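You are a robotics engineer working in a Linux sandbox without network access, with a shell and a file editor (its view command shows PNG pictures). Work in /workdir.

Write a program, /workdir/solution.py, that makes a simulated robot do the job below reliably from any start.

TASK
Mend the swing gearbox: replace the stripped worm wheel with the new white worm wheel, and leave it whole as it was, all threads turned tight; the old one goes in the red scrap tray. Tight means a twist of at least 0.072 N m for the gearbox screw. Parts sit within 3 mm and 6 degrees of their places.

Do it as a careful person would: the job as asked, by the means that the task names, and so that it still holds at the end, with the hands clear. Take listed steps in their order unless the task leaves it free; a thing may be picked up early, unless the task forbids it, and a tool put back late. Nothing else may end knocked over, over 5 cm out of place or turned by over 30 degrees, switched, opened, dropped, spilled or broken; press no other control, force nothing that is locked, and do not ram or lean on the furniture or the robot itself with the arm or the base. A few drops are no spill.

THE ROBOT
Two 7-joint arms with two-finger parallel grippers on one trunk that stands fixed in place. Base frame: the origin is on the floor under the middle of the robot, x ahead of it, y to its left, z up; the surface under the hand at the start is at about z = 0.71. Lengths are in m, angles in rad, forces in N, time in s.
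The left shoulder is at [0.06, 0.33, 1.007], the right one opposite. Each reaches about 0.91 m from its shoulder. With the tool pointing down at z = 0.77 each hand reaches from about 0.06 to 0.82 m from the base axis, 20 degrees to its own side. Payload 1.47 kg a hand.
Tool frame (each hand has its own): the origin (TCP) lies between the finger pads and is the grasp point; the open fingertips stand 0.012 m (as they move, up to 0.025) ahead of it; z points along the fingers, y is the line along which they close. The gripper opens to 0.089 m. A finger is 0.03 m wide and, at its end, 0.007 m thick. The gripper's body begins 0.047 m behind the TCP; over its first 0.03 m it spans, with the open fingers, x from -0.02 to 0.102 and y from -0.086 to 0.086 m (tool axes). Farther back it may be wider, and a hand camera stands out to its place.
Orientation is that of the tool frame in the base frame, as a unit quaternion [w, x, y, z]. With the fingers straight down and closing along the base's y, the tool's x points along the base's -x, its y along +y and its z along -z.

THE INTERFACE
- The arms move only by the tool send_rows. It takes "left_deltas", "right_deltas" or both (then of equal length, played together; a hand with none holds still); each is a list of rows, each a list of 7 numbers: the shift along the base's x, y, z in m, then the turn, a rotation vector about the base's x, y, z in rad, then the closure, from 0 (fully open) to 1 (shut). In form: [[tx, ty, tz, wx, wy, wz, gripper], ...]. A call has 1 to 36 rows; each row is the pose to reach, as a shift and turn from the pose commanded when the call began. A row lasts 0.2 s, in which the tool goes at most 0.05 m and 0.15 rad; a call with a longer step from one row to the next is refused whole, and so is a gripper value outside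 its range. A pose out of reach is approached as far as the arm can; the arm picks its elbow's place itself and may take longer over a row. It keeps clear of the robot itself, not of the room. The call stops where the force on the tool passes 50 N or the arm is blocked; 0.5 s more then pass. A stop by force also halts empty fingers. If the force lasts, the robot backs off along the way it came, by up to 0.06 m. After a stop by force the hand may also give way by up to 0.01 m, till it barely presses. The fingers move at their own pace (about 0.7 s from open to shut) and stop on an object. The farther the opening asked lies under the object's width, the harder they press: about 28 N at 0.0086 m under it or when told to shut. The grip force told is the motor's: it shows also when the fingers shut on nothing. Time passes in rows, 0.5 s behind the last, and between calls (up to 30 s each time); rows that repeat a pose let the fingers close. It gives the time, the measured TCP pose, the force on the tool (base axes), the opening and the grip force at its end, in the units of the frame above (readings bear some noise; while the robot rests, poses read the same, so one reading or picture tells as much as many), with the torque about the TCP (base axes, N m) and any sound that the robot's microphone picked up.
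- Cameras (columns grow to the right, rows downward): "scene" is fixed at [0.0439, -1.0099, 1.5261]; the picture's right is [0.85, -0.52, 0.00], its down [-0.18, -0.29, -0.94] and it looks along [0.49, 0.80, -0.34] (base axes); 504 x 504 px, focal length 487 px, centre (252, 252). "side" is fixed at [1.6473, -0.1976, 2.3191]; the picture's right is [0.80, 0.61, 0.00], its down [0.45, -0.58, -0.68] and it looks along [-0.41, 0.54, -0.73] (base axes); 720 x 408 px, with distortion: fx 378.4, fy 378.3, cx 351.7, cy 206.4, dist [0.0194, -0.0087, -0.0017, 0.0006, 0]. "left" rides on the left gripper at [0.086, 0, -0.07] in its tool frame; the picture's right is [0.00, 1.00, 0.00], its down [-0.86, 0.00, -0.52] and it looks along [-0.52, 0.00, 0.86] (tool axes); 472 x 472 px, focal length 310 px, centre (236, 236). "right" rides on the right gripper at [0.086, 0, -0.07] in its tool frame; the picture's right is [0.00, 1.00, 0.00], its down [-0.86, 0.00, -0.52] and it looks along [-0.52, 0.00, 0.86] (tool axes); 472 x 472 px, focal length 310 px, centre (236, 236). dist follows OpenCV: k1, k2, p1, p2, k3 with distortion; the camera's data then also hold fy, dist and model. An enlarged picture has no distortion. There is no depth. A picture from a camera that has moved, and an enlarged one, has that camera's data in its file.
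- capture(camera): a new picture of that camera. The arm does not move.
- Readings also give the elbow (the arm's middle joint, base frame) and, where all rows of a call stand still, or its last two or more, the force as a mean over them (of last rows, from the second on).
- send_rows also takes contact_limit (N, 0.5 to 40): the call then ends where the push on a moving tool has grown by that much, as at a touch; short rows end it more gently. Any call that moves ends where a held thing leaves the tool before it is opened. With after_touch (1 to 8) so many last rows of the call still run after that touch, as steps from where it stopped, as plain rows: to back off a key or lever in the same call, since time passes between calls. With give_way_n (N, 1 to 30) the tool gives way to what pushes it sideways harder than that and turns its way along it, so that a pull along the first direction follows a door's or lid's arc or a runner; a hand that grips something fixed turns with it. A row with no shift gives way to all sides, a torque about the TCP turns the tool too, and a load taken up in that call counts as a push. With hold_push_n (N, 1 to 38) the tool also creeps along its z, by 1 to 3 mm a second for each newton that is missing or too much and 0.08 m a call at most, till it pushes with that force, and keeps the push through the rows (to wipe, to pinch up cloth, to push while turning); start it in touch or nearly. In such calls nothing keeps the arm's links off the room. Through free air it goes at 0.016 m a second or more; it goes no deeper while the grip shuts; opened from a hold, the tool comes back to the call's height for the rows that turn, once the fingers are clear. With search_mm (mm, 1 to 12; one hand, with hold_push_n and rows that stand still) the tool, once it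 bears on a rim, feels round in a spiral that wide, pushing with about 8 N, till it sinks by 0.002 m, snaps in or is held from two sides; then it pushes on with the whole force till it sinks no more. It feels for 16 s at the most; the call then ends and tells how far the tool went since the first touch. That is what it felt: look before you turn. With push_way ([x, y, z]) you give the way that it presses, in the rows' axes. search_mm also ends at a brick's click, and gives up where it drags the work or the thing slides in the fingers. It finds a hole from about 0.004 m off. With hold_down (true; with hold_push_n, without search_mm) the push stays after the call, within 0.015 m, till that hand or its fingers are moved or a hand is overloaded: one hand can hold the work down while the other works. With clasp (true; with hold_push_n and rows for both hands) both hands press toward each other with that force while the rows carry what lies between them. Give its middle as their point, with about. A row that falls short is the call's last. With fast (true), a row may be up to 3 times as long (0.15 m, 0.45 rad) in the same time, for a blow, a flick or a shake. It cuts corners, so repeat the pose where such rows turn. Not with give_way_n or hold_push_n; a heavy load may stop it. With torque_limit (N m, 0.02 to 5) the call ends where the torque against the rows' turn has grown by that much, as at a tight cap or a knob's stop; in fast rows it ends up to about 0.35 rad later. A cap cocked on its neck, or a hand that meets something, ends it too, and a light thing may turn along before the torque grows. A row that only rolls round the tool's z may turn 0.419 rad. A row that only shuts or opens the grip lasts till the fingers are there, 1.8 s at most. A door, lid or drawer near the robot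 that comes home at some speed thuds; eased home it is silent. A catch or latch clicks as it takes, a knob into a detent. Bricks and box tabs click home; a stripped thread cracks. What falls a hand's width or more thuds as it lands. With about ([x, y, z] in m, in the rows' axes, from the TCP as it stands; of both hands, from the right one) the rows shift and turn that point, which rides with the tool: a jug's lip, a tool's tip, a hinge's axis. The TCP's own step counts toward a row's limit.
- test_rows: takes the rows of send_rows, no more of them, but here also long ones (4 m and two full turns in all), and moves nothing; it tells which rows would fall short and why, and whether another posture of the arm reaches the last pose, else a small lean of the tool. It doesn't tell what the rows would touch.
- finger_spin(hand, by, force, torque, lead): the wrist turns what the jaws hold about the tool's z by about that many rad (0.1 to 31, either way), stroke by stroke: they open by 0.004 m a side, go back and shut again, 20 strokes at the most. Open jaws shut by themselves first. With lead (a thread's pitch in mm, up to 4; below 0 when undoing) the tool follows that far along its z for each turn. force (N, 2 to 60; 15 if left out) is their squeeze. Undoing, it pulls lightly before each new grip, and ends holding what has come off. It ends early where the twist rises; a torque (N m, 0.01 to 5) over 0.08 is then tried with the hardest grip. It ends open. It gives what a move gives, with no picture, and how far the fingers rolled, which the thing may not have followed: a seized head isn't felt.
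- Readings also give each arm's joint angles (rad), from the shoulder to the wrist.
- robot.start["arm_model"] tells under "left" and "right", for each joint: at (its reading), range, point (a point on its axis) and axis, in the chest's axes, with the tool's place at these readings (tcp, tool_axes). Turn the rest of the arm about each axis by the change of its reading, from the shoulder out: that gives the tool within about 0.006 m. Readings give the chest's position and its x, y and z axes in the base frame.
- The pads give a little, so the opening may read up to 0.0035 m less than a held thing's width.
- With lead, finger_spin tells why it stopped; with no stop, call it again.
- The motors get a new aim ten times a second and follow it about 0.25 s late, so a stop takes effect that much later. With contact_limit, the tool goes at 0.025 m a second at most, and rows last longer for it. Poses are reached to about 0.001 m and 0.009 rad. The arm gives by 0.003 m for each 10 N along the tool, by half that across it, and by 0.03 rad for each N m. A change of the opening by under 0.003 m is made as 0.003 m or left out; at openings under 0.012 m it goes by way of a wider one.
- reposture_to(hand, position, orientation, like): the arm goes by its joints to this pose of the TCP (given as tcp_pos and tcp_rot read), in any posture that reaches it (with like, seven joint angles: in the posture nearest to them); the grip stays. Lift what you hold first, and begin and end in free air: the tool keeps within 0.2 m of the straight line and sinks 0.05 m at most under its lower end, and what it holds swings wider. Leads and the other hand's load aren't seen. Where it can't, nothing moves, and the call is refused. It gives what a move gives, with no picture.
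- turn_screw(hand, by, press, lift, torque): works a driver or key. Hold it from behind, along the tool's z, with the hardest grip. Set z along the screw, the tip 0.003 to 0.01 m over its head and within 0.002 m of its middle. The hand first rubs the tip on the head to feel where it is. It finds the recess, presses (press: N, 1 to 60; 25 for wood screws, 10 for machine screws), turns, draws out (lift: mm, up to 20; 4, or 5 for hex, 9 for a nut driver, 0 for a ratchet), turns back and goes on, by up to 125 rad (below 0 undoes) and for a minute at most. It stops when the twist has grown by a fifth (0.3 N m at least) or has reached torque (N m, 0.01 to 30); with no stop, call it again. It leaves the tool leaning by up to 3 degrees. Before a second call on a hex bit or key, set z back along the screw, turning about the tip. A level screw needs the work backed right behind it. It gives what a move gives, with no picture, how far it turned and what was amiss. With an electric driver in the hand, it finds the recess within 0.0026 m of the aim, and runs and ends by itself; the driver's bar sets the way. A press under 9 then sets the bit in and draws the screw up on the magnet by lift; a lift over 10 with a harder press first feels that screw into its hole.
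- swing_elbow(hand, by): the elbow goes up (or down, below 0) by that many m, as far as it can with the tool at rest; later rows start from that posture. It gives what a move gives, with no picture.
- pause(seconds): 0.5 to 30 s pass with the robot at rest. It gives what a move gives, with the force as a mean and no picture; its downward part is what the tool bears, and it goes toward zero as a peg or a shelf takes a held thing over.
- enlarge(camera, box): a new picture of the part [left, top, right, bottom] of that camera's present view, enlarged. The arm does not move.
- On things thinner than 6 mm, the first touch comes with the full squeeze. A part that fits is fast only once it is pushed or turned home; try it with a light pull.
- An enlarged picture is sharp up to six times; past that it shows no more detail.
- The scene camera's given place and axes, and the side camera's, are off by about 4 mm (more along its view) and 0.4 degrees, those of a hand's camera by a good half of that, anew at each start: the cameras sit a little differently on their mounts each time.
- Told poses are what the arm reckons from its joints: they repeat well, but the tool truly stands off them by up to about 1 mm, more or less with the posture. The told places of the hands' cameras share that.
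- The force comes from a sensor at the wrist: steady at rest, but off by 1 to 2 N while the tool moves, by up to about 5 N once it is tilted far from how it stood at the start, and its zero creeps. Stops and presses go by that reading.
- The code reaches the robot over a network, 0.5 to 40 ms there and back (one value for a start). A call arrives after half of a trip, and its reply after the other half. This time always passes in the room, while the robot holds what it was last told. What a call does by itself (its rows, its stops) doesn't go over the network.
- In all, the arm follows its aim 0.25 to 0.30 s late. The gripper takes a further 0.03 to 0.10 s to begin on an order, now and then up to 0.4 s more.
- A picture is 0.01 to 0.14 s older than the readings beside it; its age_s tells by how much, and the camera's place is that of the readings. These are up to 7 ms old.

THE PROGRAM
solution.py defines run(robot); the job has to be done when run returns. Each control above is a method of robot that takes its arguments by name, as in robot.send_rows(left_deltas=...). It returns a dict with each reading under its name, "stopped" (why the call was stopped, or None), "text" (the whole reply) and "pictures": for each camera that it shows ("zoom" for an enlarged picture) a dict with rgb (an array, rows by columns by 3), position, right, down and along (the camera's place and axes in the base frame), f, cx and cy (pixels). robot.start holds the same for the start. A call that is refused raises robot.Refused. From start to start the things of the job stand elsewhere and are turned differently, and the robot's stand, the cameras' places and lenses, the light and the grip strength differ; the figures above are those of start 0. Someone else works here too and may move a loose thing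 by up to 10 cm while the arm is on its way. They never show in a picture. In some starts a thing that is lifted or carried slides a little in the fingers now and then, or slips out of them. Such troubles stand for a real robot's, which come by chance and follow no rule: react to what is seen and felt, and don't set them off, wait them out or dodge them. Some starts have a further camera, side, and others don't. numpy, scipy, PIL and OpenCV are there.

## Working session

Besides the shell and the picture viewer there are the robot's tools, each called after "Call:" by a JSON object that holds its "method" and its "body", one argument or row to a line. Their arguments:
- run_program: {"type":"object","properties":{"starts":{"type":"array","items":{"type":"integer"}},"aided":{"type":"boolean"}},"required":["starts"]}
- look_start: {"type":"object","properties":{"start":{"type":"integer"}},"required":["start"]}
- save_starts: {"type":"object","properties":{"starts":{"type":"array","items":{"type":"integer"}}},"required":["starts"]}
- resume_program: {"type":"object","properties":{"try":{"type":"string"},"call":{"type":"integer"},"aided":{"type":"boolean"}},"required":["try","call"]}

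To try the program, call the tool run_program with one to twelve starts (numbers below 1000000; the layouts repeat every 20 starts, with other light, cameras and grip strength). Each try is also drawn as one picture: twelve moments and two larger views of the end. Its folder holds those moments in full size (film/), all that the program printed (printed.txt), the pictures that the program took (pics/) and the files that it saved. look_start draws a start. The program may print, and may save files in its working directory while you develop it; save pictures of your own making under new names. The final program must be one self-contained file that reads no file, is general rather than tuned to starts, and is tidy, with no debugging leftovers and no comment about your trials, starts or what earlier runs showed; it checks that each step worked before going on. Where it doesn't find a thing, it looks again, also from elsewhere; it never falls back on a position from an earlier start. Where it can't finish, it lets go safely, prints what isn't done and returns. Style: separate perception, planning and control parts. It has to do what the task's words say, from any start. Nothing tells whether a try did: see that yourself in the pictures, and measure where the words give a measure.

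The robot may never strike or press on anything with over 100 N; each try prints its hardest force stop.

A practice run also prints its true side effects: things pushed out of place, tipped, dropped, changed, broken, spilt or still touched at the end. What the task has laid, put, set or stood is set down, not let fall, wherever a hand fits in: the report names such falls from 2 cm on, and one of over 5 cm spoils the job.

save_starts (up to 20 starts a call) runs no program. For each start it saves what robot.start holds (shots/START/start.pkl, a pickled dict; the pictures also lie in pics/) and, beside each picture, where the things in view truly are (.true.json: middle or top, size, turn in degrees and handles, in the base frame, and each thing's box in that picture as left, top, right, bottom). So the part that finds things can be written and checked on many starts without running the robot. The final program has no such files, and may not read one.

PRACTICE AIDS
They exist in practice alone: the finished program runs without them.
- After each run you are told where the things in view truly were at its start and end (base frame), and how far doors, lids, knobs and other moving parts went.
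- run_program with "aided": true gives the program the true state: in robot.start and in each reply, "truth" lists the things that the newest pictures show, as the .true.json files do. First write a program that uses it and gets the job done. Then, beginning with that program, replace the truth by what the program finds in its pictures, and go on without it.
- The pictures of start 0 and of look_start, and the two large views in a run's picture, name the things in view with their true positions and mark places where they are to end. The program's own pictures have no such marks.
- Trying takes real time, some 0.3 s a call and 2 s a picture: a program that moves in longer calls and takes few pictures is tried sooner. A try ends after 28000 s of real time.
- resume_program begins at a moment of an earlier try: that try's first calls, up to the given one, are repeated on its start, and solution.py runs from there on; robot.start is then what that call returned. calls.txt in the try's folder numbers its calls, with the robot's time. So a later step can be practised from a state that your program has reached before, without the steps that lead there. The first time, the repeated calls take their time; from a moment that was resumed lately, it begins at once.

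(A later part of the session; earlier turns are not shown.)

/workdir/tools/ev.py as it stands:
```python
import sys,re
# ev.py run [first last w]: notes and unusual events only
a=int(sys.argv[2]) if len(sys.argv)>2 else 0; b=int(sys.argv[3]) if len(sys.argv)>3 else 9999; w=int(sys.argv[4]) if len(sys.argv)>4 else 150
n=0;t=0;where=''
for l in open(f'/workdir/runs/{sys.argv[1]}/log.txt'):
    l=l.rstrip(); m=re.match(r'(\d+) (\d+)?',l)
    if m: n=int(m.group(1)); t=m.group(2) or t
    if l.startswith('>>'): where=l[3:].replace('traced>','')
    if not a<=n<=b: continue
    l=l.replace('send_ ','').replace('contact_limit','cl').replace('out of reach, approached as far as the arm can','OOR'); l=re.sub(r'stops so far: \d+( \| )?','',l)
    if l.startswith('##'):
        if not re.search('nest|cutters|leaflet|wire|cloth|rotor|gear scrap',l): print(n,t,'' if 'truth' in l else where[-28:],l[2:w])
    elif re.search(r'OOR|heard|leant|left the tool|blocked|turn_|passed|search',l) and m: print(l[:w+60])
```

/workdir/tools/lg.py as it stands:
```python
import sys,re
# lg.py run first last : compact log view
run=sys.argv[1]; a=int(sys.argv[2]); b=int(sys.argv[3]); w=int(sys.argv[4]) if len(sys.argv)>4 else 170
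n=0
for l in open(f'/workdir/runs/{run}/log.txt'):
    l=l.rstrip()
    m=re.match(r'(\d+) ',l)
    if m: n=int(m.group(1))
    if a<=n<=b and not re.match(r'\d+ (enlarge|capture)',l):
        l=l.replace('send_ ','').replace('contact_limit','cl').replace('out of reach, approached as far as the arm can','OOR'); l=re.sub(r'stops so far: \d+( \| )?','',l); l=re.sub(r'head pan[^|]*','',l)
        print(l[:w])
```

Call:
{"method": "run_program", "body": {
  "starts": [120,121,122,123,125,126,131,132,133,137,138,139],
  "aided": true
}}

```text
start 120: the program ran to its end; ended at 805 s after 447 calls; force stops 0; side effects: none; picture: runs/025_start120/film.png
truly, at the start (base frame, m): pedestal fan motor middle [0.497, -0.101, 0.766], turned -88.0 degrees; white worm wheel middle [0.536, -0.286, 0.736], turned 135.0 degrees; black gearbox cover middle [0.498, -0.151, 0.788], turned -88.0 degrees; gearbox screw middle [0.466, -0.122, 0.773], turned -88.0 degrees; gearbox screw middle [0.468, -0.182, 0.773], turned -88.0 degrees; gearbox screw middle [0.53, -0.18, 0.773], turned -88.0 degrees; cream pull knob middle [0.498, -0.151, 0.823], turned -88.0 degrees; gear scrap top [0.509, 0.087, 0.714], turned -80.0 degrees; blue screwdriver middle [0.467, -0.34, 0.733], turned -90.0 degrees; gear board middle [0.515, -0.34, 0.721], turned -90.0 degrees; red scrap tray middle [0.509, 0.087, 0.722], turned -80.0 degrees; gearbox leaflet middle [0.706, -0.098, 0.844], turned -90.0 degrees; copper wire middle [0.63, 0.333, 0.718]
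truly, at the end (base frame, m): pedestal fan motor middle [0.496, -0.102, 0.766], turned -88.0 degrees; white worm wheel middle [0.498, -0.152, 0.772], turned 80.0 degrees; black gearbox cover middle [0.498, -0.151, 0.79], turned -89.0 degrees; gearbox screw middle [0.469, -0.118, 0.781], turned 177.0 degrees; cream pull knob middle [0.379, -0.276, 0.723], turned -87.0 degrees; stripped worm wheel middle [0.508, 0.089, 0.732], turned -70.0 degrees; gear scrap top [0.509, 0.087, 0.714], turned -80.0 degrees; blue screwdriver middle [0.467, -0.34, 0.733], turned -90.0 degrees; gear board middle [0.515, -0.34, 0.721], turned -90.0 degrees; wire spool middle [0.35, 0.794, 0.785], turned -90.0 degrees; copper wire middle [0.63, 0.333, 0.718]
truly, parts that move: red side cutters handle turns from 0 (shut) to 38 (open) degrees: -0 at the start, -0 to -0 on the way, -0 at the end
call 294 mount_cover>release>rise[cover]: the cover's screws do not stand upright in their holes
call 345 mount_cover>release>rise[cover]: the cover's screws do not stand upright in their holes
call 391 mount_cover>release>rise[cover]: the cover's screws do not stand upright in their holes
call 437 mount_cover>release>rise[cover]: the cover's screws do not stand upright in their holes
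Not done: put on the cover; run the screws down; turn the screws tight; put the screwdriver back; press on the knob.
calls 447 cpu 16

start 121: the program ran to its end; ended at 608 s after 331 calls; force stops 0; side effects: none; picture: runs/025_start121/film.png
truly, at the start (base frame, m): pedestal fan motor middle [0.665, 0.045, 0.766], turned -90.0 degrees; white worm wheel middle [0.717, -0.14, 0.736], turned 73.0 degrees; black gearbox cover middle [0.665, -0.005, 0.788], turned -90.0 degrees; gearbox screw middle [0.634, 0.025, 0.773], turned -90.0 degrees; gearbox screw middle [0.634, -0.035, 0.773], turned -90.0 degrees; gearbox screw middle [0.696, -0.035, 0.773], turned -90.0 degrees; cream pull knob middle [0.665, -0.005, 0.823], turned -90.0 degrees; gear scrap top [0.676, 0.24, 0.714], turned -76.0 degrees; blue screwdriver middle [0.612, -0.187, 0.733], turned -88.0 degrees; gear board middle [0.66, -0.186, 0.721], turned -88.0 degrees; red scrap tray middle [0.676, 0.24, 0.722], turned -76.0 degrees
truly, at the end (base frame, m): pedestal fan motor middle [0.664, 0.045, 0.766], turned -90.0 degrees; white worm wheel middle [0.717, -0.14, 0.736], turned 73.0 degrees; brass clutch collar middle [0.528, -0.099, 0.715], turned -90.0 degrees; black gearbox cover middle [0.523, 0.087, 0.725], turned -91.0 degrees; gearbox screw middle [0.492, 0.117, 0.718], turned 38.0 degrees; gearbox screw middle [0.491, 0.057, 0.718], turned -138.0 degrees; gearbox screw middle [0.553, 0.056, 0.718], turned -148.0 degrees; cream pull knob middle [0.463, -0.054, 0.723], turned -90.0 degrees; stripped worm wheel middle [0.57, -0.013, 0.723], turned -66.0 degrees; gear scrap top [0.676, 0.24, 0.714], turned -76.0 degrees
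truly, parts that move: red side cutters handle turns from 0 (shut) to 38 (open) degrees: -0 at the start, -0 to -0 on the way, -0 at the end
call 198 scrap>search_tray>search>travel[stripped wheel]: what the left hand held has slipped from it
call 239 scrap>fetch>pick_up>locate>search_part>search>recognise[stripped wheel]: the stripped wheel is not to be seen
call 280 scrap>fetch>pick_up>locate>search_part>search>recognise[stripped wheel]: the stripped wheel is not to be seen
call 321 scrap>fetch>pick_up>locate>search_part>search>recognise[stripped wheel]: the stripped wheel is not to be seen
Not done: put the stripped wheel in the tray; stand the new wheel level on the bench; put in the new wheel; put in the collar; put on the cover; run the screws down; turn the screws tight; put the screwdriver back; press on the knob.
calls 331 cpu 17

start 122: the program ran to its end; ended at 836 s after 466 calls; force stops 0; side effects: none; picture: runs/025_start122/film.png
truly, at the start (base frame, m): pedestal fan motor middle [0.529, 0.009, 0.766], turned -91.0 degrees; white worm wheel middle [0.673, -0.203, 0.736], turned -73.0 degrees; black gearbox cover middle [0.528, -0.041, 0.788], turned -91.0 degrees; gearbox screw middle [0.498, -0.011, 0.773], turned -91.0 degrees; gearbox screw middle [0.497, -0.071, 0.773], turned -91.0 degrees; gearbox screw middle [0.559, -0.072, 0.773], turned -91.0 degrees; cream pull knob middle [0.528, -0.041, 0.823], turned -91.0 degrees; gear scrap top [0.621, 0.181, 0.714], turned -91.0 degrees; red scrap tray middle [0.621, 0.181, 0.722], turned -91.0 degrees; blue screwdriver middle [0.567, -0.24, 0.733], turned -90.0 degrees; copper wire middle [0.73, 0.433, 0.718]; gearbox leaflet middle [0.806, 0.002, 0.844], turned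 -90.0 degrees; gear board middle [0.615, -0.24, 0.721], turned -90.0 degrees
truly, at the end (base frame, m): pedestal fan motor middle [0.524, 0.005, 0.766], turned -95.0 degrees; white worm wheel middle [0.52, -0.044, 0.772], turned -139.0 degrees; black gearbox cover middle [0.519, -0.044, 0.79], turned -95.0 degrees; cream pull knob middle [0.394, 0.063, 0.723], turned -91.0 degrees; stripped worm wheel middle [0.62, 0.179, 0.732], turned -68.0 degrees; gear scrap top [0.621, 0.181, 0.714], turned -91.0 degrees; blue screwdriver middle [0.567, -0.24, 0.733], turned -90.0 degrees; gear board middle [0.615, -0.24, 0.721], turned -90.0 degrees
truly, parts that move: red side cutters handle turns from 0 (shut) to 38 (open) degrees: -0 at the start, -0 to -0 on the way, -0 at the end
call 274 mount_cover>seat>lift_off>rise[cover]: the cover does not go down to its seat
call 280 let_go>park>set_down>touch[cover]: something is in the way of the cover
call 353 mount_cover>release>rise[cover]: the cover's screws do not stand upright in their holes
call 406 mount_cover>release>rise[cover]: the cover's screws do not stand upright in their holes
call 456 mount_cover>release>rise[cover]: the cover's screws do not stand upright in their holes
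Not done: put on the cover; run the screws down; turn the screws tight; put the screwdriver back; press on the knob.
calls 466 cpu 17

start 123: the program ran to its end; ended at 996 s after 432 calls; force stops 0; side effects: none; picture: runs/025_start123/film.png
truly, at the start (base frame, m): pedestal fan motor middle [0.458, -0.098, 0.766], turned -83.0 degrees; white worm wheel middle [0.616, -0.312, 0.736], turned 158.0 degrees; black gearbox cover middle [0.464, -0.148, 0.788], turned -83.0 degrees; gearbox screw middle [0.43, -0.122, 0.773], turned -83.0 degrees; gearbox screw middle [0.437, -0.181, 0.773], turned -83.0 degrees; gearbox screw middle [0.499, -0.174, 0.773], turned -83.0 degrees; cream pull knob middle [0.464, -0.148, 0.823], turned -83.0 degrees; gear scrap top [0.612, 0.05, 0.714], turned -91.0 degrees; red scrap tray middle [0.612, 0.05, 0.722], turned -91.0 degrees; blue screwdriver middle [0.564, -0.341, 0.733], turned -90.0 degrees; gearbox leaflet middle [0.806, -0.098, 0.844], turned -90.0 degrees; gear board middle [0.612, -0.342, 0.721], turned -90.0 degrees
truly, at the end (base frame, m): pedestal fan motor middle [0.458, -0.1, 0.766], turned -84.0 degrees; white worm wheel middle [0.464, -0.149, 0.772], turned 112.0 degrees; black gearbox cover middle [0.463, -0.149, 0.788], turned -84.0 degrees; gearbox screw middle [0.429, -0.123, 0.773], turned -163.0 degrees; cream pull knob middle [0.463, -0.149, 0.823], turned -84.0 degrees; stripped worm wheel middle [0.613, 0.052, 0.732], turned -70.0 degrees; gear scrap top [0.612, 0.05, 0.714], turned -91.0 degrees; blue screwdriver middle [0.564, -0.343, 0.733], turned -91.0 degrees; gear board middle [0.612, -0.342, 0.721], turned -90.0 degrees; wire spool middle [0.45, 0.794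, 0.785], turned -90.0 degrees
The gearbox is mended.
calls 432 cpu 16

start 125: the program ran to its end; ended at 1057 s after 471 calls; force stops 0; side effects: none; picture: runs/025_start125/film.png
truly, at the start (base frame, m): pedestal fan motor middle [0.538, 0.051, 0.766], turned -95.0 degrees; white worm wheel middle [0.61, -0.142, 0.736], turned -1.0 degrees; black gearbox cover middle [0.534, 0.001, 0.788], turned -95.0 degrees; gearbox screw middle [0.506, 0.033, 0.773], turned -95.0 degrees; gearbox screw middle [0.5, -0.026, 0.773], turned -95.0 degrees; gearbox screw middle [0.562, -0.032, 0.773], turned -95.0 degrees; cream pull knob middle [0.534, 0.001, 0.823], turned -95.0 degrees; gear scrap top [0.624, 0.239, 0.714], turned -79.0 degrees; blue screwdriver middle [0.561, -0.203, 0.733], turned -92.0 degrees; red scrap tray middle [0.624, 0.239, 0.722], turned -79.0 degrees; gear board middle [0.609, -0.205, 0.721], turned -92.0 degrees
truly, at the end (base frame, m): pedestal fan motor middle [0.538, 0.049, 0.766], turned -95.0 degrees; white worm wheel middle [0.533, 0.0, 0.772], turned -76.0 degrees; black gearbox cover middle [0.533, -0.001, 0.788], turned -94.0 degrees; gearbox screw middle [0.505, 0.032, 0.773], turned -159.0 degrees; cream pull knob middle [0.533, 0.0, 0.823], turned -94.0 degrees; gear scrap top [0.624, 0.239, 0.714], turned -79.0 degrees; blue screwdriver middle [0.561, -0.203, 0.733], turned -92.0 degrees
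The gearbox is mended.
calls 471 cpu 16

start 126: the program ran to its end; ended at 765 s after 362 calls; force stops 0; side effects: none; picture: runs/025_start126/film.png
truly, at the start (base frame, m): pedestal fan motor middle [0.503, -0.058, 0.766], turned -91.0 degrees; white worm wheel middle [0.524, -0.291, 0.736], turned 9.0 degrees; black gearbox cover middle [0.502, -0.108, 0.788], turned -91.0 degrees; gearbox screw middle [0.532, -0.138, 0.773], turned -91.0 degrees; cream pull knob middle [0.502, -0.108, 0.823], turned -91.0 degrees; gear scrap top [0.525, 0.121, 0.714], turned -87.0 degrees; red scrap tray middle [0.525, 0.121, 0.722], turned -87.0 degrees; gear board middle [0.515, -0.29, 0.721], turned -90.0 degrees; blue screwdriver middle [0.467, -0.29, 0.733], turned -90.0 degrees; copper wire middle [0.63, 0.383, 0.718]; gearbox leaflet middle [0.706, -0.048, 0.844], turned -90.0 degrees; work cloth middle [0.878, 0.144, 0.711], its own corners [[0.597, 0.541, 0.712], [0.647, -0.273, 0.71], [1.125, -0.211, 0.71], [1.115, 0.525, 0.711]], 100% lying open; ball bearing middle [1.001, 0.218, 0.776], turned -90.0 degrees; part wound stator middle [1.0, 0.216, 0.77], turned -90.0 degrees
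truly, at the end (base frame, m): pedestal fan motor middle [0.501, -0.059, 0.766], turned -92.0 degrees; white worm wheel middle [0.499, -0.109, 0.772], turned -49.0 degrees; brass clutch collar middle [0.499, -0.109, 0.795], turned -93.0 degrees; black gearbox cover middle [0.499, -0.109, 0.79], turned -92.0 degrees; gearbox screw middle [0.469, -0.078, 0.773], turned 26.0 degrees; gearbox screw middle [0.467, -0.138, 0.773], turned 64.0 degrees; gearbox screw middle [0.529, -0.14, 0.778], turned 175.0 degrees; cream pull knob middle [0.373, 0.039, 0.723], turned -91.0 degrees; stripped worm wheel middle [0.526, 0.122, 0.732], turned -76.0 degrees; gear scrap top [0.525, 0.121, 0.714], turned -87.0 degrees; blue screwdriver middle [0.467, -0.29, 0.733], turned -90.0 degrees; gear board middle [0.515, -0.29, 0.721], turned -90.0 degrees; copper wire middle [0.63, 0.383, 0.718]; wire spool middle [0.35, 0.844, 0.785], turned -90.0 degrees
truly, parts that move: red side cutters handle turns from 0 (shut) to 38 (open) degrees: -0 at the start, -0 to -0 on the way, -0 at the end
call 310 run_down>spin>touch: the fingers do not get down around a screw's head
call 324 run_down>spin>touch: the fingers do not get down around a screw's head
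call 338 run_down>spin>touch: the fingers do not get down around a screw's head
call 352 run_down>spin>touch: the fingers do not get down around a screw's head
Not done: run the screws down; turn the screws tight; put the screwdriver back; press on the knob.
calls 362 cpu 16

start 131: the program ran to its end; ended at 798 s after 445 calls; force stops 1, the hardest at 50 N; side effects: none; picture: runs/025_start131/film.png
truly, at the start (base frame, m): pedestal fan motor middle [0.432, -0.104, 0.766], turned -136.0 degrees; white worm wheel middle [0.582, -0.362, 0.737], turned -90.0 degrees; black gearbox cover middle [0.396, -0.138, 0.788], turned -136.0 degrees; gearbox screw middle [0.396, -0.095, 0.773], turned -136.0 degrees; gearbox screw middle [0.353, -0.137, 0.773], turned -136.0 degrees; gearbox screw middle [0.396, -0.182, 0.773], turned -136.0 degrees; cream pull knob middle [0.396, -0.138, 0.823], turned -136.0 degrees; gear scrap top [0.514, 0.107, 0.714], turned -83.0 degrees; red scrap tray middle [0.514, 0.107, 0.722], turned -83.0 degrees; blue screwdriver middle [0.467, -0.34, 0.733], turned -90.0 degrees; gear board middle [0.515, -0.34, 0.721], turned -90.0 degrees; gearbox leaflet middle [0.706, -0.098, 0.844], turned -90.0 degrees; copper wire middle [0.63, 0.333, 0.718]
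truly, at the end (base frame, m): pedestal fan motor middle [0.43, -0.106, 0.766], turned -136.0 degrees; white worm wheel middle [0.394, -0.141, 0.772], turned 91.0 degrees; black gearbox cover middle [0.395, -0.14, 0.793], turned -137.0 degrees; gearbox screw middle [0.399, -0.092, 0.781], turned -167.0 degrees; gearbox screw middle [0.333, -0.219, 0.713], turned 90.0 degrees; cream pull knob middle [0.382, -0.346, 0.723], turned -136.0 degrees; gear scrap top [0.514, 0.107, 0.714], turned -83.0 degrees; blue screwdriver middle [0.467, -0.34, 0.733], turned -90.0 degrees; gear board middle [0.515, -0.34, 0.721], turned -90.0 degrees; wire spool middle [0.35, 0.794, 0.785], turned -90.0 degrees; copper wire middle [0.63, 0.333, 0.718]
truly, parts that move: red side cutters handle turns from 0 (shut) to 38 (open) degrees: -0 at the start, -0 to -0 on the way, -0 at the end
call 251 mount_cover>mount>put_on>seat>lift_off>rise[cover]: the cover does not go down to its seat
call 324 mount_cover>release>rise[cover]: the cover's screws do not stand upright in their holes
call 380 mount_cover>release>rise[cover]: the cover's screws do not stand upright in their holes
call 435 mount_cover>release>rise[cover]: the cover's screws do not stand upright in their holes
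Not done: put on the cover; run the screws down; turn the screws tight; put the screwdriver back; press on the knob.
calls 445 cpu 16

start 132: the program ran to its end; ended at 169 s after 109 calls; force stops 0; side effects: none; picture: runs/025_start132/film.png
truly, at the start (base frame, m): pedestal fan motor middle [0.61, -0.054, 0.766], turned -92.0 degrees; white worm wheel middle [0.667, -0.273, 0.736], turned 34.0 degrees; black gearbox cover middle [0.608, -0.104, 0.788], turned -93.0 degrees; gearbox screw middle [0.578, -0.073, 0.773], turned -92.0 degrees; gearbox screw middle [0.575, -0.133, 0.773], turned -92.0 degrees; gearbox screw middle [0.637, -0.136, 0.773], turned -92.0 degrees; cream pull knob middle [0.608, -0.104, 0.823], turned -92.0 degrees; gear scrap top [0.622, 0.143, 0.714], turned -85.0 degrees; blue screwdriver middle [0.562, -0.295, 0.733], turned -90.0 degrees; red scrap tray middle [0.622, 0.143, 0.722], turned -85.0 degrees; gear board middle [0.61, -0.296, 0.721], turned -90.0 degrees
truly, at the end (base frame, m): pedestal fan motor middle [0.61, -0.054, 0.766], turned -93.0 degrees; white worm wheel middle [0.667, -0.273, 0.736], turned 34.0 degrees; brass clutch collar middle [0.608, -0.104, 0.795], turned -92.0 degrees; black gearbox cover middle [0.608, -0.104, 0.788], turned -93.0 degrees; gearbox screw middle [0.578, -0.073, 0.773], turned -87.0 degrees; gearbox screw middle [0.575, -0.133, 0.773], turned -92.0 degrees; gearbox screw middle [0.637, -0.136, 0.773], turned -92.0 degrees; cream pull knob middle [0.482, -0.255, 0.723], turned -91.0 degrees; gear scrap top [0.622, 0.143, 0.714], turned -85.0 degrees; blue screwdriver middle [0.562, -0.295, 0.733], turned -90.0 degrees; gear board middle [0.61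, -0.296, 0.721], turned -90.0 degrees
truly, parts that move: red side cutters handle turns from 0 (shut) to 38 (open) degrees: -0 at the start, -0 to -0 on the way, -0 at the end
call 57 open_cover>undo>spin>touch: the fingers do not get down around a screw's head
call 71 open_cover>undo>spin>touch: the fingers do not get down around a screw's head
call 85 open_cover>undo>spin>touch: the fingers do not get down around a screw's head
call 99 open_cover>undo>spin>touch: the fingers do not get down around a screw's head
Not done: unscrew the cover and lift it off; take out the collar; take out the stripped wheel; put the stripped wheel in the tray; stand the new wheel level on the bench; put in the new wheel; put in the collar; put on the cover; run the screws down; turn the screws tight; put the screwdriver back; press on the knob.
calls 109 cpu 7

start 133: the program ran to its end; ended at 808 s after 460 calls; force stops 0; side effects: none; picture: runs/025_start133/film.png
truly, at the start (base frame, m): pedestal fan motor middle [0.446, 0.047, 0.766], turned -75.0 degrees; white worm wheel middle [0.572, -0.187, 0.737], turned -165.0 degrees; black gearbox cover middle [0.459, -0.002, 0.788], turned -75.0 degrees; gearbox screw middle [0.421, 0.019, 0.773], turned -75.0 degrees; gearbox screw middle [0.437, -0.038, 0.773], turned -75.0 degrees; gearbox screw middle [0.497, -0.023, 0.773], turned -75.0 degrees; cream pull knob middle [0.459, -0.002, 0.823], turned -75.0 degrees; gear scrap top [0.515, 0.23, 0.714], turned -90.0 degrees; blue screwdriver middle [0.467, -0.19, 0.733], turned -90.0 degrees; gear board middle [0.515, -0.19, 0.721], turned -90.0 degrees; red scrap tray middle [0.515, 0.23, 0.722], turned -90.0 degrees; gearbox leaflet middle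 [0.706, 0.052, 0.844], turned -90.0 degrees
truly, at the end (base frame, m): pedestal fan motor middle [0.446, 0.047, 0.766], turned -75.0 degrees; white worm wheel middle [0.459, -0.002, 0.772], turned 150.0 degrees; black gearbox cover middle [0.46, -0.001, 0.79], turned -75.0 degrees; gearbox screw middle [0.424, 0.023, 0.78], turned -135.0 degrees; cream pull knob middle [0.295, 0.111, 0.723], turned -75.0 degrees; stripped worm wheel middle [0.516, 0.229, 0.732], turned -48.0 degrees; gear scrap top [0.515, 0.23, 0.714], turned -90.0 degrees; blue screwdriver middle [0.467, -0.19, 0.733], turned -90.0 degrees; red scrap tray middle [0.515, 0.23, 0.722], turned -90.0 degrees; gear board middle [0.515, -0.19, 0.721], turned -90.0 degrees; copper wire middle [0.63, 0.483, 0.718]
truly, parts that move: red side cutters handle turns from 0 (shut) to 38 (open) degrees: -0 at the start, -0 to -0 on the way, -0 at the end
call 290 mount_cover>release>rise[cover]: the cover's screws do not stand upright in their holes
call 342 mount_cover>release>rise[cover]: the cover's screws do not stand upright in their holes
call 395 mount_cover>release>rise[cover]: the cover's screws do not stand upright in their holes
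call 450 mount_cover>release>rise[cover]: the cover's screws do not stand upright in their holes
Not done: put on the cover; run the screws down; turn the screws tight; put the screwdriver back; press on the knob.
calls 460 cpu 17

start 137: the program ran to its end; ended at 791 s after 459 calls; force stops 0; side effects: none; picture: runs/025_start137/film.png
truly, at the start (base frame, m): pedestal fan motor middle [0.395, 0.012, 0.766], turned -73.0 degrees; white worm wheel middle [0.595, -0.282, 0.736], turned 104.0 degrees; black gearbox cover middle [0.41, -0.036, 0.788], turned -73.0 degrees; gearbox screw middle [0.371, -0.016, 0.773], turned -73.0 degrees; gearbox screw middle [0.389, -0.074, 0.773], turned -73.0 degrees; gearbox screw middle [0.448, -0.055, 0.773], turned -73.0 degrees; cream pull knob middle [0.41, -0.036, 0.823], turned -73.0 degrees; gear scrap top [0.568, 0.102, 0.714], turned -83.0 degrees; red scrap tray middle [0.568, 0.102, 0.722], turned -83.0 degrees; blue screwdriver middle [0.517, -0.29, 0.733], turned -90.0 degrees; gear board middle [0.565, -0.29, 0.721], turned -90.0 degrees; gearbox leaflet middle [0.756, -0.048, 0.844], turned -90.0 degrees
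truly, at the end (base frame, m): pedestal fan motor middle [0.395, 0.011, 0.766], turned -73.0 degrees; white worm wheel middle [0.41, -0.037, 0.772], turned 64.0 degrees; black gearbox cover middle [0.41, -0.036, 0.79], turned -72.0 degrees; gearbox screw middle [0.375, -0.019, 0.78], turned -39.0 degrees; gearbox screw middle [0.34, -0.178, 0.713], turned 147.0 degrees; cream pull knob middle [0.444, 0.187, 0.723], turned -72.0 degrees; stripped worm wheel middle [0.569, 0.105, 0.732], turned -57.0 degrees; gear scrap top [0.568, 0.102, 0.714], turned -83.0 degrees; blue screwdriver middle [0.517, -0.29, 0.733], turned -90.0 degrees; gear board middle [0.565, -0.29, 0.721], turned -90.0 degrees
call 292 mount_cover>release>rise[cover]: the cover's screws do not stand upright in their holes
call 345 mount_cover>release>rise[cover]: the cover's screws do not stand upright in their holes
call 396 mount_cover>release>rise[cover]: the cover's screws do not stand upright in their holes
call 449 mount_cover>release>rise[cover]: the cover's screws do not stand upright in their holes
Not done: put on the cover; run the screws down; turn the screws tight; put the screwdriver back; press on the knob.
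calls 459 cpu 17

start 138: the program ran to its end; ended at 776 s after 366 calls; force stops 0; side effects: none; picture: runs/025_start138/film.png
truly, at the start (base frame, m): pedestal fan motor middle [0.385, -0.004, 0.766], turned -136.0 degrees; white worm wheel middle [0.587, -0.253, 0.736], turned -60.0 degrees; black gearbox cover middle [0.349, -0.039, 0.788], turned -136.0 degrees; gearbox screw middle [0.349, 0.004, 0.773], turned -136.0 degrees; gearbox screw middle [0.349, -0.082, 0.773], turned -136.0 degrees; cream pull knob middle [0.349, -0.039, 0.823], turned -136.0 degrees; gear scrap top [0.519, 0.212, 0.714], turned -79.0 degrees; red scrap tray middle [0.519, 0.212, 0.722], turned -79.0 degrees; blue screwdriver middle [0.462, -0.246, 0.733], turned -88.0 degrees; gear board middle [0.51, -0.244, 0.721], turned -88.0 degrees; copper wire middle [0.63, 0.433, 0.718]; gearbox leaflet middle [0.706, 0.002, 0.844], turned -90.0 degrees
truly, at the end (base frame, m): pedestal fan motor middle [0.385, -0.006, 0.766], turned -135.0 degrees; white worm wheel middle [0.35, -0.041, 0.772], turned -159.0 degrees; brass clutch collar middle [0.349, -0.041, 0.795], turned -123.0 degrees; black gearbox cover middle [0.35, -0.041, 0.79], turned -134.0 degrees; gearbox screw middle [0.349, 0.002, 0.773], turned -10.0 degrees; gearbox screw middle [0.306, -0.041, 0.773], turned -61.0 degrees; gearbox screw middle [0.35, -0.084, 0.778], turned 161.0 degrees; cream pull knob middle [0.37, 0.161, 0.723], turned -126.0 degrees; stripped worm wheel middle [0.52, 0.213, 0.732], turned -108.0 degrees; gear scrap top [0.519, 0.212, 0.714], turned -79.0 degrees; blue screwdriver middle [0.462, -0.246, 0.733], turned -88.0 degrees; gear board middle [0.51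, -0.244, 0.721], turned -88.0 degrees; copper wire middle [0.63, 0.433, 0.718]; red scrap tray middle [0.519, 0.212, 0.722], turned -79.0 degrees
truly, parts that move: red side cutters handle turns from 0 (shut) to 38 (open) degrees: -0 at the start, -0 to -0 on the way, -0 at the end
call 314 run_down>spin>touch: the fingers do not get down around a screw's head
call 328 run_down>spin>touch: the fingers do not get down around a screw's head
call 342 run_down>spin>touch: the fingers do not get down around a screw's head
call 356 run_down>spin>touch: the fingers do not get down around a screw's head
Not done: run the screws down; turn the screws tight; put the screwdriver back; press on the knob.
calls 366 cpu 17

start 139: the program ran to its end; ended at 695 s after 402 calls; force stops 0; side effects: none; picture: runs/025_start139/film.png
truly, at the start (base frame, m): pedestal fan motor middle [0.468, -0.002, 0.766], turned -98.0 degrees; white worm wheel middle [0.579, -0.221, 0.736], turned 12.0 degrees; black gearbox cover middle [0.461, -0.051, 0.788], turned -98.0 degrees; gearbox screw middle [0.434, -0.017, 0.773], turned -98.0 degrees; gearbox screw middle [0.426, -0.076, 0.773], turned -98.0 degrees; gearbox screw middle [0.487, -0.085, 0.773], turned -98.0 degrees; cream pull knob middle [0.461, -0.051, 0.823], turned -98.0 degrees; gear scrap top [0.518, 0.206, 0.714], turned -87.0 degrees; blue screwdriver middle [0.467, -0.24, 0.733], turned -90.0 degrees; gear board middle [0.515, -0.24, 0.721], turned -90.0 degrees; red scrap tray middle [0.518, 0.206, 0.722], turned -87.0 degrees; gearbox leaflet middle [0.706, 0.002, 0.844], turned -90.0 degrees
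truly, at the end (base frame, m): pedestal fan motor middle [0.468, -0.002, 0.766], turned -98.0 degrees; white worm wheel middle [0.61, -0.221, 0.729], turned 67.0 degrees; black gearbox cover middle [0.319, -0.044, 0.725], turned -99.0 degrees; gearbox screw middle [0.284, -0.069, 0.718], turned -147.0 degrees; cream pull knob middle [0.388, -0.218, 0.723], turned -98.0 degrees; gear scrap top [0.518, 0.206, 0.714], turned -87.0 degrees; gear board middle [0.515, -0.24, 0.721], turned -90.0 degrees; red scrap tray middle [0.518, 0.206, 0.722], turned -87.0 degrees; blue screwdriver middle [0.607, -0.241, 0.724], turned 148.0 degrees
truly, parts that move: red side cutters handle turns from 0 (shut) to 38 (open) degrees: -0 at the start, -0 to -0 on the way, -0 at the end
call 93 open_cover>undo>loosen>aim_at>bring_tip: what the right hand held has slipped from it
call 266 remove>fetch>pick_up>locate>search_part>search>recognise[white wheel]: the white wheel is not to be seen
call 308 remove>fetch>pick_up>locate>search_part>search>recognise[white wheel]: the white wheel is not to be seen
call 350 remove>fetch>pick_up>locate>search_part>search>recognise[white wheel]: the white wheel is not to be seen
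call 392 remove>fetch>pick_up>locate>search_part>search>recognise[white wheel]: the white wheel is not to be seen
Not done: stand the new wheel level on the bench; put in the new wheel; put in the collar; put on the cover; run the screws down; turn the screws tight; put the screwdriver back; press on the knob.
calls 402 cpu 19
```

```bash
cd /workdir && for s in 120 133 137; do echo == $s; a=$(grep "STEP 9 " runs/025_start$s/log.txt | awk '{print $NF}'); python tools/ev.py 025_start$s $a $((a+42)) 130 | grep -v "find_part\|STEP"| cut -c1-170; done
```

```text
== 120
230 524 h>pick_up>check_cover[cover]  find_pattern [ 0.3398 -0.0219] 1.5959 sc [1.11 1.13 1.03] off [0.5 0.1 0.5]
236 534   truth brass clutch collar [0.498, -0.151, 0.795] -89.0 0
236 534   truth black gearbox cover [0.5, -0.2, 0.891] -89.0 0
236 534   truth screws [0.468, -0.171, 0.876] 0 [0.469, -0.231, 0.876] 0 [0.531, -0.229, 0.876] 0
236 534 inspect>sight_gearbox[cover]  find_pattern [ 0.498 -0.1517] 1.5944 sc [2.16 2.09 1.98] off [0. 0.1 0.1]
238 535   truth black gearbox cover [0.498, -0.152, 0.856] -89.0 0
238 535   truth screws [0.466, -0.123, 0.841] 0 [0.467, -0.182, 0.841] 0 [0.529, -0.18, 0.841] 0
241 540 seat>slide_down>touch[cover]  slide_down True
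242 540   truth black gearbox cover [0.498, -0.152, 0.8] -89.0 0
242 540   truth screws [0.466, -0.123, 0.785] 0 [0.467, -0.183, 0.785] 0 [0.529, -0.181, 0.785] 0
242 540 _on>seat>square_cover[cover]  find_edge 1.582418651542398
244 542   truth screws [0.466, -0.123, 0.785] 0 [0.467, -0.183, 0.785] 0 [0.529, -0.18, 0.785] 0
244 542 _on>seat>square_cover[cover]  find_edge 1.594418651542398
245 544 seat>slide_down>touch[cover]  slide_down True
249 548   truth black gearbox cover [0.498, -0.152, 0.788] -88.0 0
249 548   truth screws [0.466, -0.181, 0.779] 50 [0.468, -0.121, 0.779] 49 [0.53, -0.181, 0.778] 0
249 548 mount_cover>sight_gearbox  find_pattern [ 0.5009 -0.1486] 1.5034 sc [0.52 0.23 1.21] off [0.1 1.1 0. ]
255 558 seat>slide_down>touch[cover]  slide_down True
256 558   truth black gearbox cover [0.498, -0.151, 0.801] -88.0 0
256 558   truth screws [0.466, -0.18, 0.791] 50 [0.468, -0.12, 0.791] 51 [0.53, -0.181, 0.785] 0
256 558 ver>seat>square_cover[cover]  find_edge 1.606418651542398
258 559   truth screws [0.466, -0.18, 0.791] 50 [0.469, -0.12, 0.791] 51 [0.53, -0.181, 0.785] 0
258 559 ver>seat>square_cover[cover]  find_edge 1.596418651542398
259 562 seat>slide_down>touch[cover]  slide_down True
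263 566   truth black gearbox cover [0.498, -0.151, 0.79] -88.0 1
263 566   truth screws [0.466, -0.18, 0.779] 49 [0.469, -0.12, 0.781] 49 [0.53, -0.181, 0.778] 0
263 566 mount_cover>sight_gearbox  find_pattern [ 0.5002 -0.1487] 1.5139 sc [0.64 0.32 1.17] off [0.4 1.9 0. ]
269 575 seat>slide_down>touch[cover]  slide_down True
== 133
229 521 h>pick_up>check_cover[cover]  find_pattern [ 0.286 -0.  ] 1.8163 sc [0.27 1.09 1.14] off [3.3 0.2 0.2]
235 530   truth brass clutch collar [0.46, -0.002, 0.795] -75.0 0
235 530   truth black gearbox cover [0.472, -0.048, 0.892] -76.0 0
235 530 inspect>sight_gearbox[cover]  find_pattern [ 0.4599 -0.0015] 1.8307 sc [2.18 2.12 2.08] off [0.1 0.2 0.1]
237 531   truth black gearbox cover [0.46, -0.001, 0.857] -76.0 0
242 539 seat>slide_down>touch[cover]  slide_down True
243 539   truth black gearbox cover [0.459, -0.001, 0.8] -76.0 0
243 539 _on>seat>square_cover[cover]  find_edge 1.8107198777407183
245 540 _on>seat>square_cover[cover]  find_edge 1.8247198777407183
247 541 _on>seat>square_cover[cover]  find_edge 1.8327198777407183
248 544 seat>slide_down>touch[cover]  slide_down True
252 548   truth black gearbox cover [0.46, -0.001, 0.79] -75.0 1
252 548   truth screws [0.424, 0.023, 0.781] 52 [0.437, -0.039, 0.778] 0 [0.497, -0.023, 0.778] 0
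252 548 mount_cover>sight_gearbox  find_pattern [ 0.4596 -0.0013] 1.8325 sc [0.33 1.22 1.2 ] off [3.2 0.2 0.2]
258 557 seat>slide_down>touch[cover]  slide_down True
259 557   truth black gearbox cover [0.46, -0.001, 0.802] -75.0 2
259 557 ver>seat>square_cover[cover]  find_edge 1.8327198777407183
260 559 seat>slide_down>touch[cover]  slide_down True
264 563   truth black gearbox cover [0.46, -0.001, 0.79] -74.0 1
264 563   truth screws [0.423, 0.023, 0.781] 52 [0.437, -0.039, 0.778] 0 [0.497, -0.024, 0.78] 36
264 563 mount_cover>sight_gearbox  find_pattern [ 0.4622 -0.003 ] 1.7599 sc [0.33 1.27 0.56] off [1.7 0. 0.2]
== 137
230 514 h>pick_up>check_cover[cover]  find_pattern [ 0.3869 -0.1786] 1.8691 sc [1.17 1.13 1.08] off [0.3 0.5 0.3]
236 522   truth brass clutch collar [0.41, -0.036, 0.795] -73.0 0
236 522   truth black gearbox cover [0.425, -0.082, 0.891] -74.0 0
236 522   truth screws [0.391, -0.063, 0.882] 62 [0.404, -0.12, 0.876] 0 [0.463, -0.101, 0.876] 0
236 522 inspect>sight_gearbox[cover]  find_pattern [ 0.4096 -0.0364] 1.8792 sc [2.11 2.13 2.14] off [0.2 0.2 0.1]
238 524   truth black gearbox cover [0.41, -0.035, 0.857] -74.0 0
238 524   truth screws [0.376, -0.017, 0.847] 62 [0.389, -0.074, 0.841] 0 [0.448, -0.055, 0.841] 0
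241 529 seat>slide_down>touch[cover]  slide_down True
242 529   truth black gearbox cover [0.41, -0.037, 0.8] -73.0 0
242 529   truth screws [0.376, -0.019, 0.79] 62 [0.389, -0.075, 0.784] 0 [0.448, -0.056, 0.785] 0
242 529 _on>seat>square_cover[cover]  find_edge 1.8652166020105743
244 530   truth screws [0.375, -0.019, 0.791] 62 [0.389, -0.075, 0.784] 0 [0.449, -0.055, 0.785] 0
244 530 _on>seat>square_cover[cover]  find_edge 1.8732166020105743
246 532   truth screws [0.375, -0.019, 0.79] 62 [0.39, -0.075, 0.784] 0 [0.449, -0.055, 0.785] 0
246 532 _on>seat>square_cover[cover]  find_edge 1.8832166020105743
248 535 seat>slide_down>touch[cover]  slide_down True
252 539   truth black gearbox cover [0.41, -0.036, 0.789] -73.0 1
252 539   truth screws [0.375, -0.019, 0.781] 64 [0.39, -0.076, 0.779] 32 [0.449, -0.056, 0.778] 0
252 539 mount_cover>sight_gearbox  find_pattern [ 0.4095 -0.0366] 1.8885 sc [0.28 0.35 1.18] off [1.6 0.5 0. ]
258 548 seat>slide_down>touch[cover]  slide_down True
259 548   truth black gearbox cover [0.41, -0.036, 0.801] -73.0 2
259 548   truth screws [0.375, -0.018, 0.792] 64 [0.389, -0.075, 0.785] 2 [0.449, -0.055, 0.785] 2
259 548 ver>seat>square_cover[cover]  find_edge 1.8792166020105743
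262 553 seat>slide_down>touch[cover]  slide_down True
266 557   truth black gearbox cover [0.41, -0.036, 0.788] -74.0 0
266 557   truth screws [0.34, -0.178, 0.713] 77 [0.375, -0.018, 0.779] 62 [0.449, -0.056, 0.778] 0
266 557 mount_cover>sight_gearbox  find_pattern [ 0.4108 -0.0343] 1.8209 sc [0.26 0.34 1.23] off [2.3 0.1 0. ]
```

```bash
cd /workdir && python tools/lg.py 025_start121 192 201 190 | grep -v "^>>"; python tools/lg.py 025_start139 50 96 150 | grep -v "^>>"
```

```text
192 474 l 0.5315 -0.0233 0.8258 h-3.098 F 0.3 0.4 1.0 Tz 0.0 o 0.0307 J 0.7 0.0 -2.47 n=10
## find_part [(([ 0.5302, -0.0252, 0.746 ]), 1.4559260606765747)]
194 475 l 0.5302 -0.0252 0.7825 h-3.096 F 0.5 -0.1 0.7 Tz -0.01 o 0.0307 J 0.7 0.1 -2.48 n=2
195 478 l 0.5303 -0.0252 0.7559 h-3.096 F 0.4 0.6 1.2 Tz 0.0 o 0.0307 J 0.7 0.0 -2.48 n=8 cl=4
196 479 l 0.5303 -0.0251 0.7558 h-3.096 F 0.5 0.7 1.2 Tz -0.01 o 0.0148 J 0.7 0.0 -2.48 n=3
197 480 l 0.5304 -0.0249 0.7817 h-3.096 F 0.4 0.3 0.7 Tz -0.01 o 0.0148 J 0.7 0.0 -2.48 n=3
198 482 l 0.5438 0.0091 0.9259 h-3.038 F 0.2 0.2 0.2 Tz -0.01 o 0.0 J 0.7 0.0 -2.48 n=13 heard: thud | stopped in row 6 (left hand): the held thing left the tool; the commanded pose is now t
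## TROUBLE what the left hand held has slipped from it
## truth stripped worm wheel [0.562, -0.017, 0.728] -76.0 94
201 483 l 0.5437 0.0089 0.9259 h-3.040 F 0.1 0.1 0.9 Tz 0.0 o 0.0 J 0.7 0.0 -2.48 n=3
50 84 r 0.3876 -0.2174 0.7421 h-1.107 F -0.2 0.0 0.0 Tz 0.01 o 0.0373 J 0.1 -0.1 1.5 n=3
51 85 r 0.3883 -0.2171 0.8167 h-1.107 F -0.5 0.4 -0.5 Tz 0.0 o 0.0373 J 0.1 0.1 1.4 n=2
## truth cream pull knob [0.388, -0.218, 0.723] -98.0 0
## find_part [(([ 0.3875, -0.2175, 0.736 ]), 1.489436149597168)]
## STEP 2 after call 52
53 88 r 0.4535 -0.098 0.9142 h1.424 F -0.3 0.1 -0.3 Tz 0.0 o 0.0373 J 0.5 0.0 -0.9 n=14
## find_pattern [ 0.4604 -0.051 ] 1.4235 sc [1.13 1.1 1.11] off [0.2 0.2 0. ]
55 92 r 0.4342 -0.0171 0.8188 h-1.554 F 0.0 0.1 0.0 Tz 0.0 o 0.0191 J 0.6 -0.0 2.27 n=13
56 94 r 0.4343 -0.0169 0.8017 h-1.554 F -0.4 0.1 0.4 Tz 0.0 o 0.0191 J 0.7 0.0 2.25 n=8 cl=3 stopped in row 8 (right hand): touch
57 95 r 0.4344 -0.0169 0.8017 h-1.554 F -0.1 0.2 0.1 Tz 0.0 o 0.0191 J 0.7 0.0 2.25 n=1
58 98 r 0.4336 -0.0162 0.8048 h-0.505 F 0.4 0.5 1.0 Tz 0.01 o 0.0 J 0.5 -0.1 1.26 n=14 stopped in row 6 (right hand): the held thing left the tool; th
59 99 r 0.4336 -0.0161 0.8049 h-0.507 F 0.0 0.0 0.0 Tz 0.0 o 0.0188 J 0.5 -0.1 1.26 n=3
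60 100 r 0.4342 -0.0166 0.8189 h-0.507 F -0.1 0.3 -0.3 Tz 0.0 o 0.0188 J 0.5 -0.1 1.25 n=1
61 102 r 0.4343 -0.0166 0.819 h-0.507 F -0.1 0.3 -0.3 Tz 0.0 o 0.0 J 0.5 -0.1 1.25 n=3
62 104 r 0.4344 -0.0165 0.8049 h-0.507 F 0.0 0.2 0.4 Tz 0.0 o 0.0 J 0.5 -0.1 1.26 n=8 cl=2 stopped in row 8 (right hand): touch
63 105 r 0.4336 -0.017 0.9101 h-0.507 F -0.2 0.2 -0.4 Tz 0.0 o 0.0 J 0.5 -0.0 1.22 n=3
64 109 r 0.3312 -0.419 0.9998 h-0.507 F -0.3 0.1 0.0 Tz 0.01 o 0.0 J 0.1 -0.2 0.43 n=11
65 111 repos r 0.3296 -0.4198 0.9998 h-0.321 F 0.0 0.3 -0.3 Tz 0.01 o 0.0 J -0.3 -0.0 0.0
## spin ((0, 1, 11), ([0.2, 0. , 0. ]))
66 114 r 0.4672 -0.1603 0.8769 h-1.582 F 0.0 0.2 -0.2 Tz 0.01 o 0.0515 J -0.4 -0.0 2.0 n=12
## find_driver Driver(butt=([ 0.4675, -0.1337]), direction=-1.5796628547619564)
68 115 r 0.4672 -0.1554 0.7864 h-1.582 F -0.1 0.1 0.1 Tz 0.01 o 0.0515 J -0.3 -0.3 2.22 n=3
69 118 r 0.4672 -0.1565 0.7468 h-1.582 F -0.2 0.2 0.1 Tz 0.0 o 0.0515 J -0.2 -0.5 2.32 n=8 cl=4
70 120 r 0.4672 -0.1566 0.7468 h-1.582 F 0.1 0.1 0.0 Tz 0.03 o 0.0333 J -0.2 -0.5 2.32 n=3
71 121 r 0.4671 -0.1562 0.7861 h-1.582 F -0.1 0.1 -1.1 Tz 0.0 o 0.0333 J -0.3 -0.3 2.22 n=4
72 123 r 0.4679 -0.2438 0.9503 h-1.574 F -0.4 0.2 -0.9 Tz 0.0 o 0.0333 J -0.5 0.1 1.67 n=8
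73 127 r 0.4476 -0.0666 1.069 h-1.571 F -0.5 -0.3 -1.3 Tz -0.05 o 0.0333 J -0.3 1.6 0.85 n=13
74 130 l 0.4472 0.2059 1.02 h1.568 F -0.3 0.0 -0.1 Tz -0.01 o 0.0601 J -0.5 0.2 1.7 n=11
75 133 l 0.447 0.1064 1.0002 h0.542 F 0.2 0.2 -0.5 Tz -0.04 o 0.0601 J -0.3 1.5 0.62 n=12
## truth blue screwdriver [0.448, -0.058, 0.985] -82.0 87
77 134 l 0.4479 0.006 0.9998 h0.000 F 0.3 -0.1 -0.6 Tz -0.04 o 0.0601 J -0.2 1.7 0.61 n=3
78 138 l 0.4477 -0.0455 0.9997 h0.000 F 0.0 -0.1 -0.5 Tz -0.01 o 0.0601 J -0.1 1.8 0.6 n=9 cl=4
79 139 l 0.4477 -0.0456 0.9998 h0.000 F 0.9 -0.3 -0.4 Tz 0.11 o 0.0277 J -0.1 1.8 0.6 n=3
80 140 r 0.4474 -0.0663 1.0688 h-1.587 F -0.5 -0.3 -0.3 Tz -0.06 o 0.0551 J -0.3 1.6 0.85 n=3
81 144 r 0.4473 -0.0537 1.0601 h-1.571 F -0.2 0.0 0.0 Tz 0.0 o 0.0551 J -0.3 0.0 2.17 n=13
82 145 r 0.4473 -0.0538 1.0601 h-1.571 F -0.4 0.0 0.0 Tz 0.01 o 0.0337 J -0.3 0.0 2.17 n=3
83 147 l 0.4476 -0.0456 0.9996 h0.000 F 0.4 0.1 -0.2 Tz -0.06 o 0.0604 J -0.1 1.8 0.6 n=3
84 148 l 0.4471 0.1062 0.9998 h0.000 F 0.3 -0.1 -0.5 Tz -0.05 o 0.0604 J -0.3 1.5 0.62 n=4
86 149 l 0.4473 0.1063 0.9998 h0.000 F 0.3 0.0 -0.2 Tz -0.05 o 0.0604 J -0.3 1.5 0.62 n=1
87 152 l 0.3293 0.4509 1.001 h1.572 F -0.5 -0.1 -0.2 Tz 0.0 o 0.0604 J -0.8 0.2 0.98 n=12
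88 154 repos l 0.3301 0.4493 1.0 h0.417 F -0.3 0.3 0.0 Tz 0.0 o 0.0604 J -0.4 -0.0 0.01
89 158 r 0.5022 -0.234 0.9245 h2.094 F 0.0 -0.1 -0.1 Tz 0.01 o 0.0337 J -0.4 0.0 -1.89 n=17
90 160 r 0.5017 -0.2344 0.8957 h2.102 F -0.3 0.0 0.4 Tz 0.0 o 0.0337 J -0.4 -0.0 -1.87 n=8 cl=2 stopped in row 5 (right hand): touch
91 161 r 0.4915 -0.2168 0.9562 h2.102 F -0.2 0.0 -0.1 Tz 0.0 o 0.0337 J -0.4 0.1 -1.89 n=3
## truth blue screwdriver [0.489, -0.213, 0.881] 123.0 86
## find_tip [245 234]
## measure_tip [ 0.0008 -0.0001 0.1782]
93 163 r 0.4913 -0.2162 1.0133 h2.102 F -0.4 0.0 -0.1 Tz 0.0 o 0.0 J -0.4 0.1 -1.9 n=2 heard: thud | stopped in row 2 (right hand): the held thing lef
## TROUBLE what the right hand held has slipped from it
## truth blue screwdriver [0.507, -0.215, 0.819] 160.0 83
## truth blue screwdriver [0.52, -0.216, 0.817] 166.0 81
96 164 l 0.3299 0.4497 0.9998 h0.417 F -0.2 0.0 -0.2 Tz -0.01 o 0.0604 J -0.4 -0.0 0.0 n=3
```

```bash
cd /workdir && python tools/lg.py 025_start132 52 58 190 | grep -v "^>>"; python tools/lg.py 025_start126 304 311 190 | grep -v "^>>";  python tools/lg.py 025_start138 309 315 190 | grep -v "^>>"
```

```text
52 82 r 0.4831 -0.2555 0.8158 h-0.997 F 0.5 -0.8 -0.4 Tz 0.0 o 0.0371 J 0.8 0.1 1.07 n=2
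## truth cream pull knob [0.482, -0.255, 0.723] -91.0 0
## find_part [(([ 0.4838, -0.2559, 0.736 ]), 1.692527174949646)]
## STEP 2 after call 53
54 86 r 0.6086 -0.153 0.915 h1.531 F -0.2 -0.2 -0.5 Tz -0.01 o 0.0371 J 0.8 0.3 -1.39 n=14
## find_pattern [ 0.6092 -0.1046] 1.5349 sc [1.11 1.15 1.08] off [0.1 0.2 0.1]
56 89 r 0.5795 -0.074 0.8196 h-1.792 F 0.3 -0.3 -0.2 Tz -0.01 o 0.0191 J 1.3 0.8 1.75 n=14
57 91 r 0.5796 -0.0737 0.8043 h-1.791 F -0.1 0.0 0.5 Tz -0.01 o 0.0191 J 1.3 0.8 1.74 n=8 cl=3 stopped in row 7 (right hand): touch
## TROUBLE the fingers do not get down around a screw's head
304 680 r 0.4675 -0.1384 0.9105 h-1.819 F -0.1 -0.8 1.0 Tz -0.02 o 0.0 J 0.8 -0.0 2.26 n=3
305 682 r 0.33 -0.4197 1.0001 h-1.820 F -0.2 -0.6 1.4 Tz -0.01 o 0.0 J 0.4 -0.4 1.91 n=9
306 685 repos r 0.3303 -0.4199 1.0 h-0.317 F -0.2 -0.5 0.7 Tz -0.02 o 0.0 J -0.3 0.0 -0.01
## spin ((1, -1, 8), ([0., 0., 5.]))
307 689 r 0.4971 -0.1578 0.9154 h1.526 F -0.1 -0.6 0.9 Tz -0.01 o 0.0 J 0.3 -0.0 -1.14 n=13
## truth screws [0.467, -0.138, 0.773] 0 [0.469, -0.078, 0.773] 0 [0.529, -0.14, 0.778] 0
## find_pattern [ 0.4987 -0.1093] 1.5270 sc [0.96 1.07 1.13] off [0.2 0.2 0. ]
309 692 r 0.5286 -0.141 0.82 h2.628 F -0.3 -0.5 1.1 Tz -0.01 o 0.0188 J 0.3 -0.1 -2.2 n=8
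310 694 r 0.5282 -0.1409 0.8043 h2.636 F -0.5 -0.8 1.8 Tz -0.02 o 0.0188 J 0.3 -0.1 -2.2 n=8 cl=3 stopped in row 7 (right hand): touch
## TROUBLE the fingers do not get down around a screw's head
309 698 r 0.3295 -0.4207 1.0006 h-1.384 F -0.1 0.2 0.2 Tz -0.01 o 0.0 J 0.1 -0.2 1.3 n=10
310 700 repos r 0.3298 -0.42 1.0 h-0.323 F 0.1 -0.2 0.1 Tz 0.0 o 0.0 J -0.3 -0.0 0.01
## spin ((1, -1, 8), ([0., 0., 5.]))
311 703 r 0.3158 -0.0747 0.915 h0.784 F -0.2 0.0 0.0 Tz -0.01 o 0.0 J 0.3 0.2 -0.15 n=11
## truth screws [0.306, -0.041, 0.773] 0 [0.349, 0.002, 0.773] 0 [0.35, -0.084, 0.778] 0
## find_pattern [ 0.3497 -0.0409] 0.7844 sc [1.12 0.95 1.22] off [0. 0.1 0.1]
313 706 r 0.3502 -0.0843 0.8189 h2.955 F -0.2 0.0 0.0 Tz -0.01 o 0.0189 J 0.6 0.0 -2.25 n=10
314 708 r 0.3505 -0.0833 0.8042 h2.955 F -0.4 -0.4 0.8 Tz -0.02 o 0.0189 J 0.6 -0.0 -2.24 n=8 cl=3 stopped in row 7 (right hand): touch
## TROUBLE the fingers do not get down around a screw's head
```

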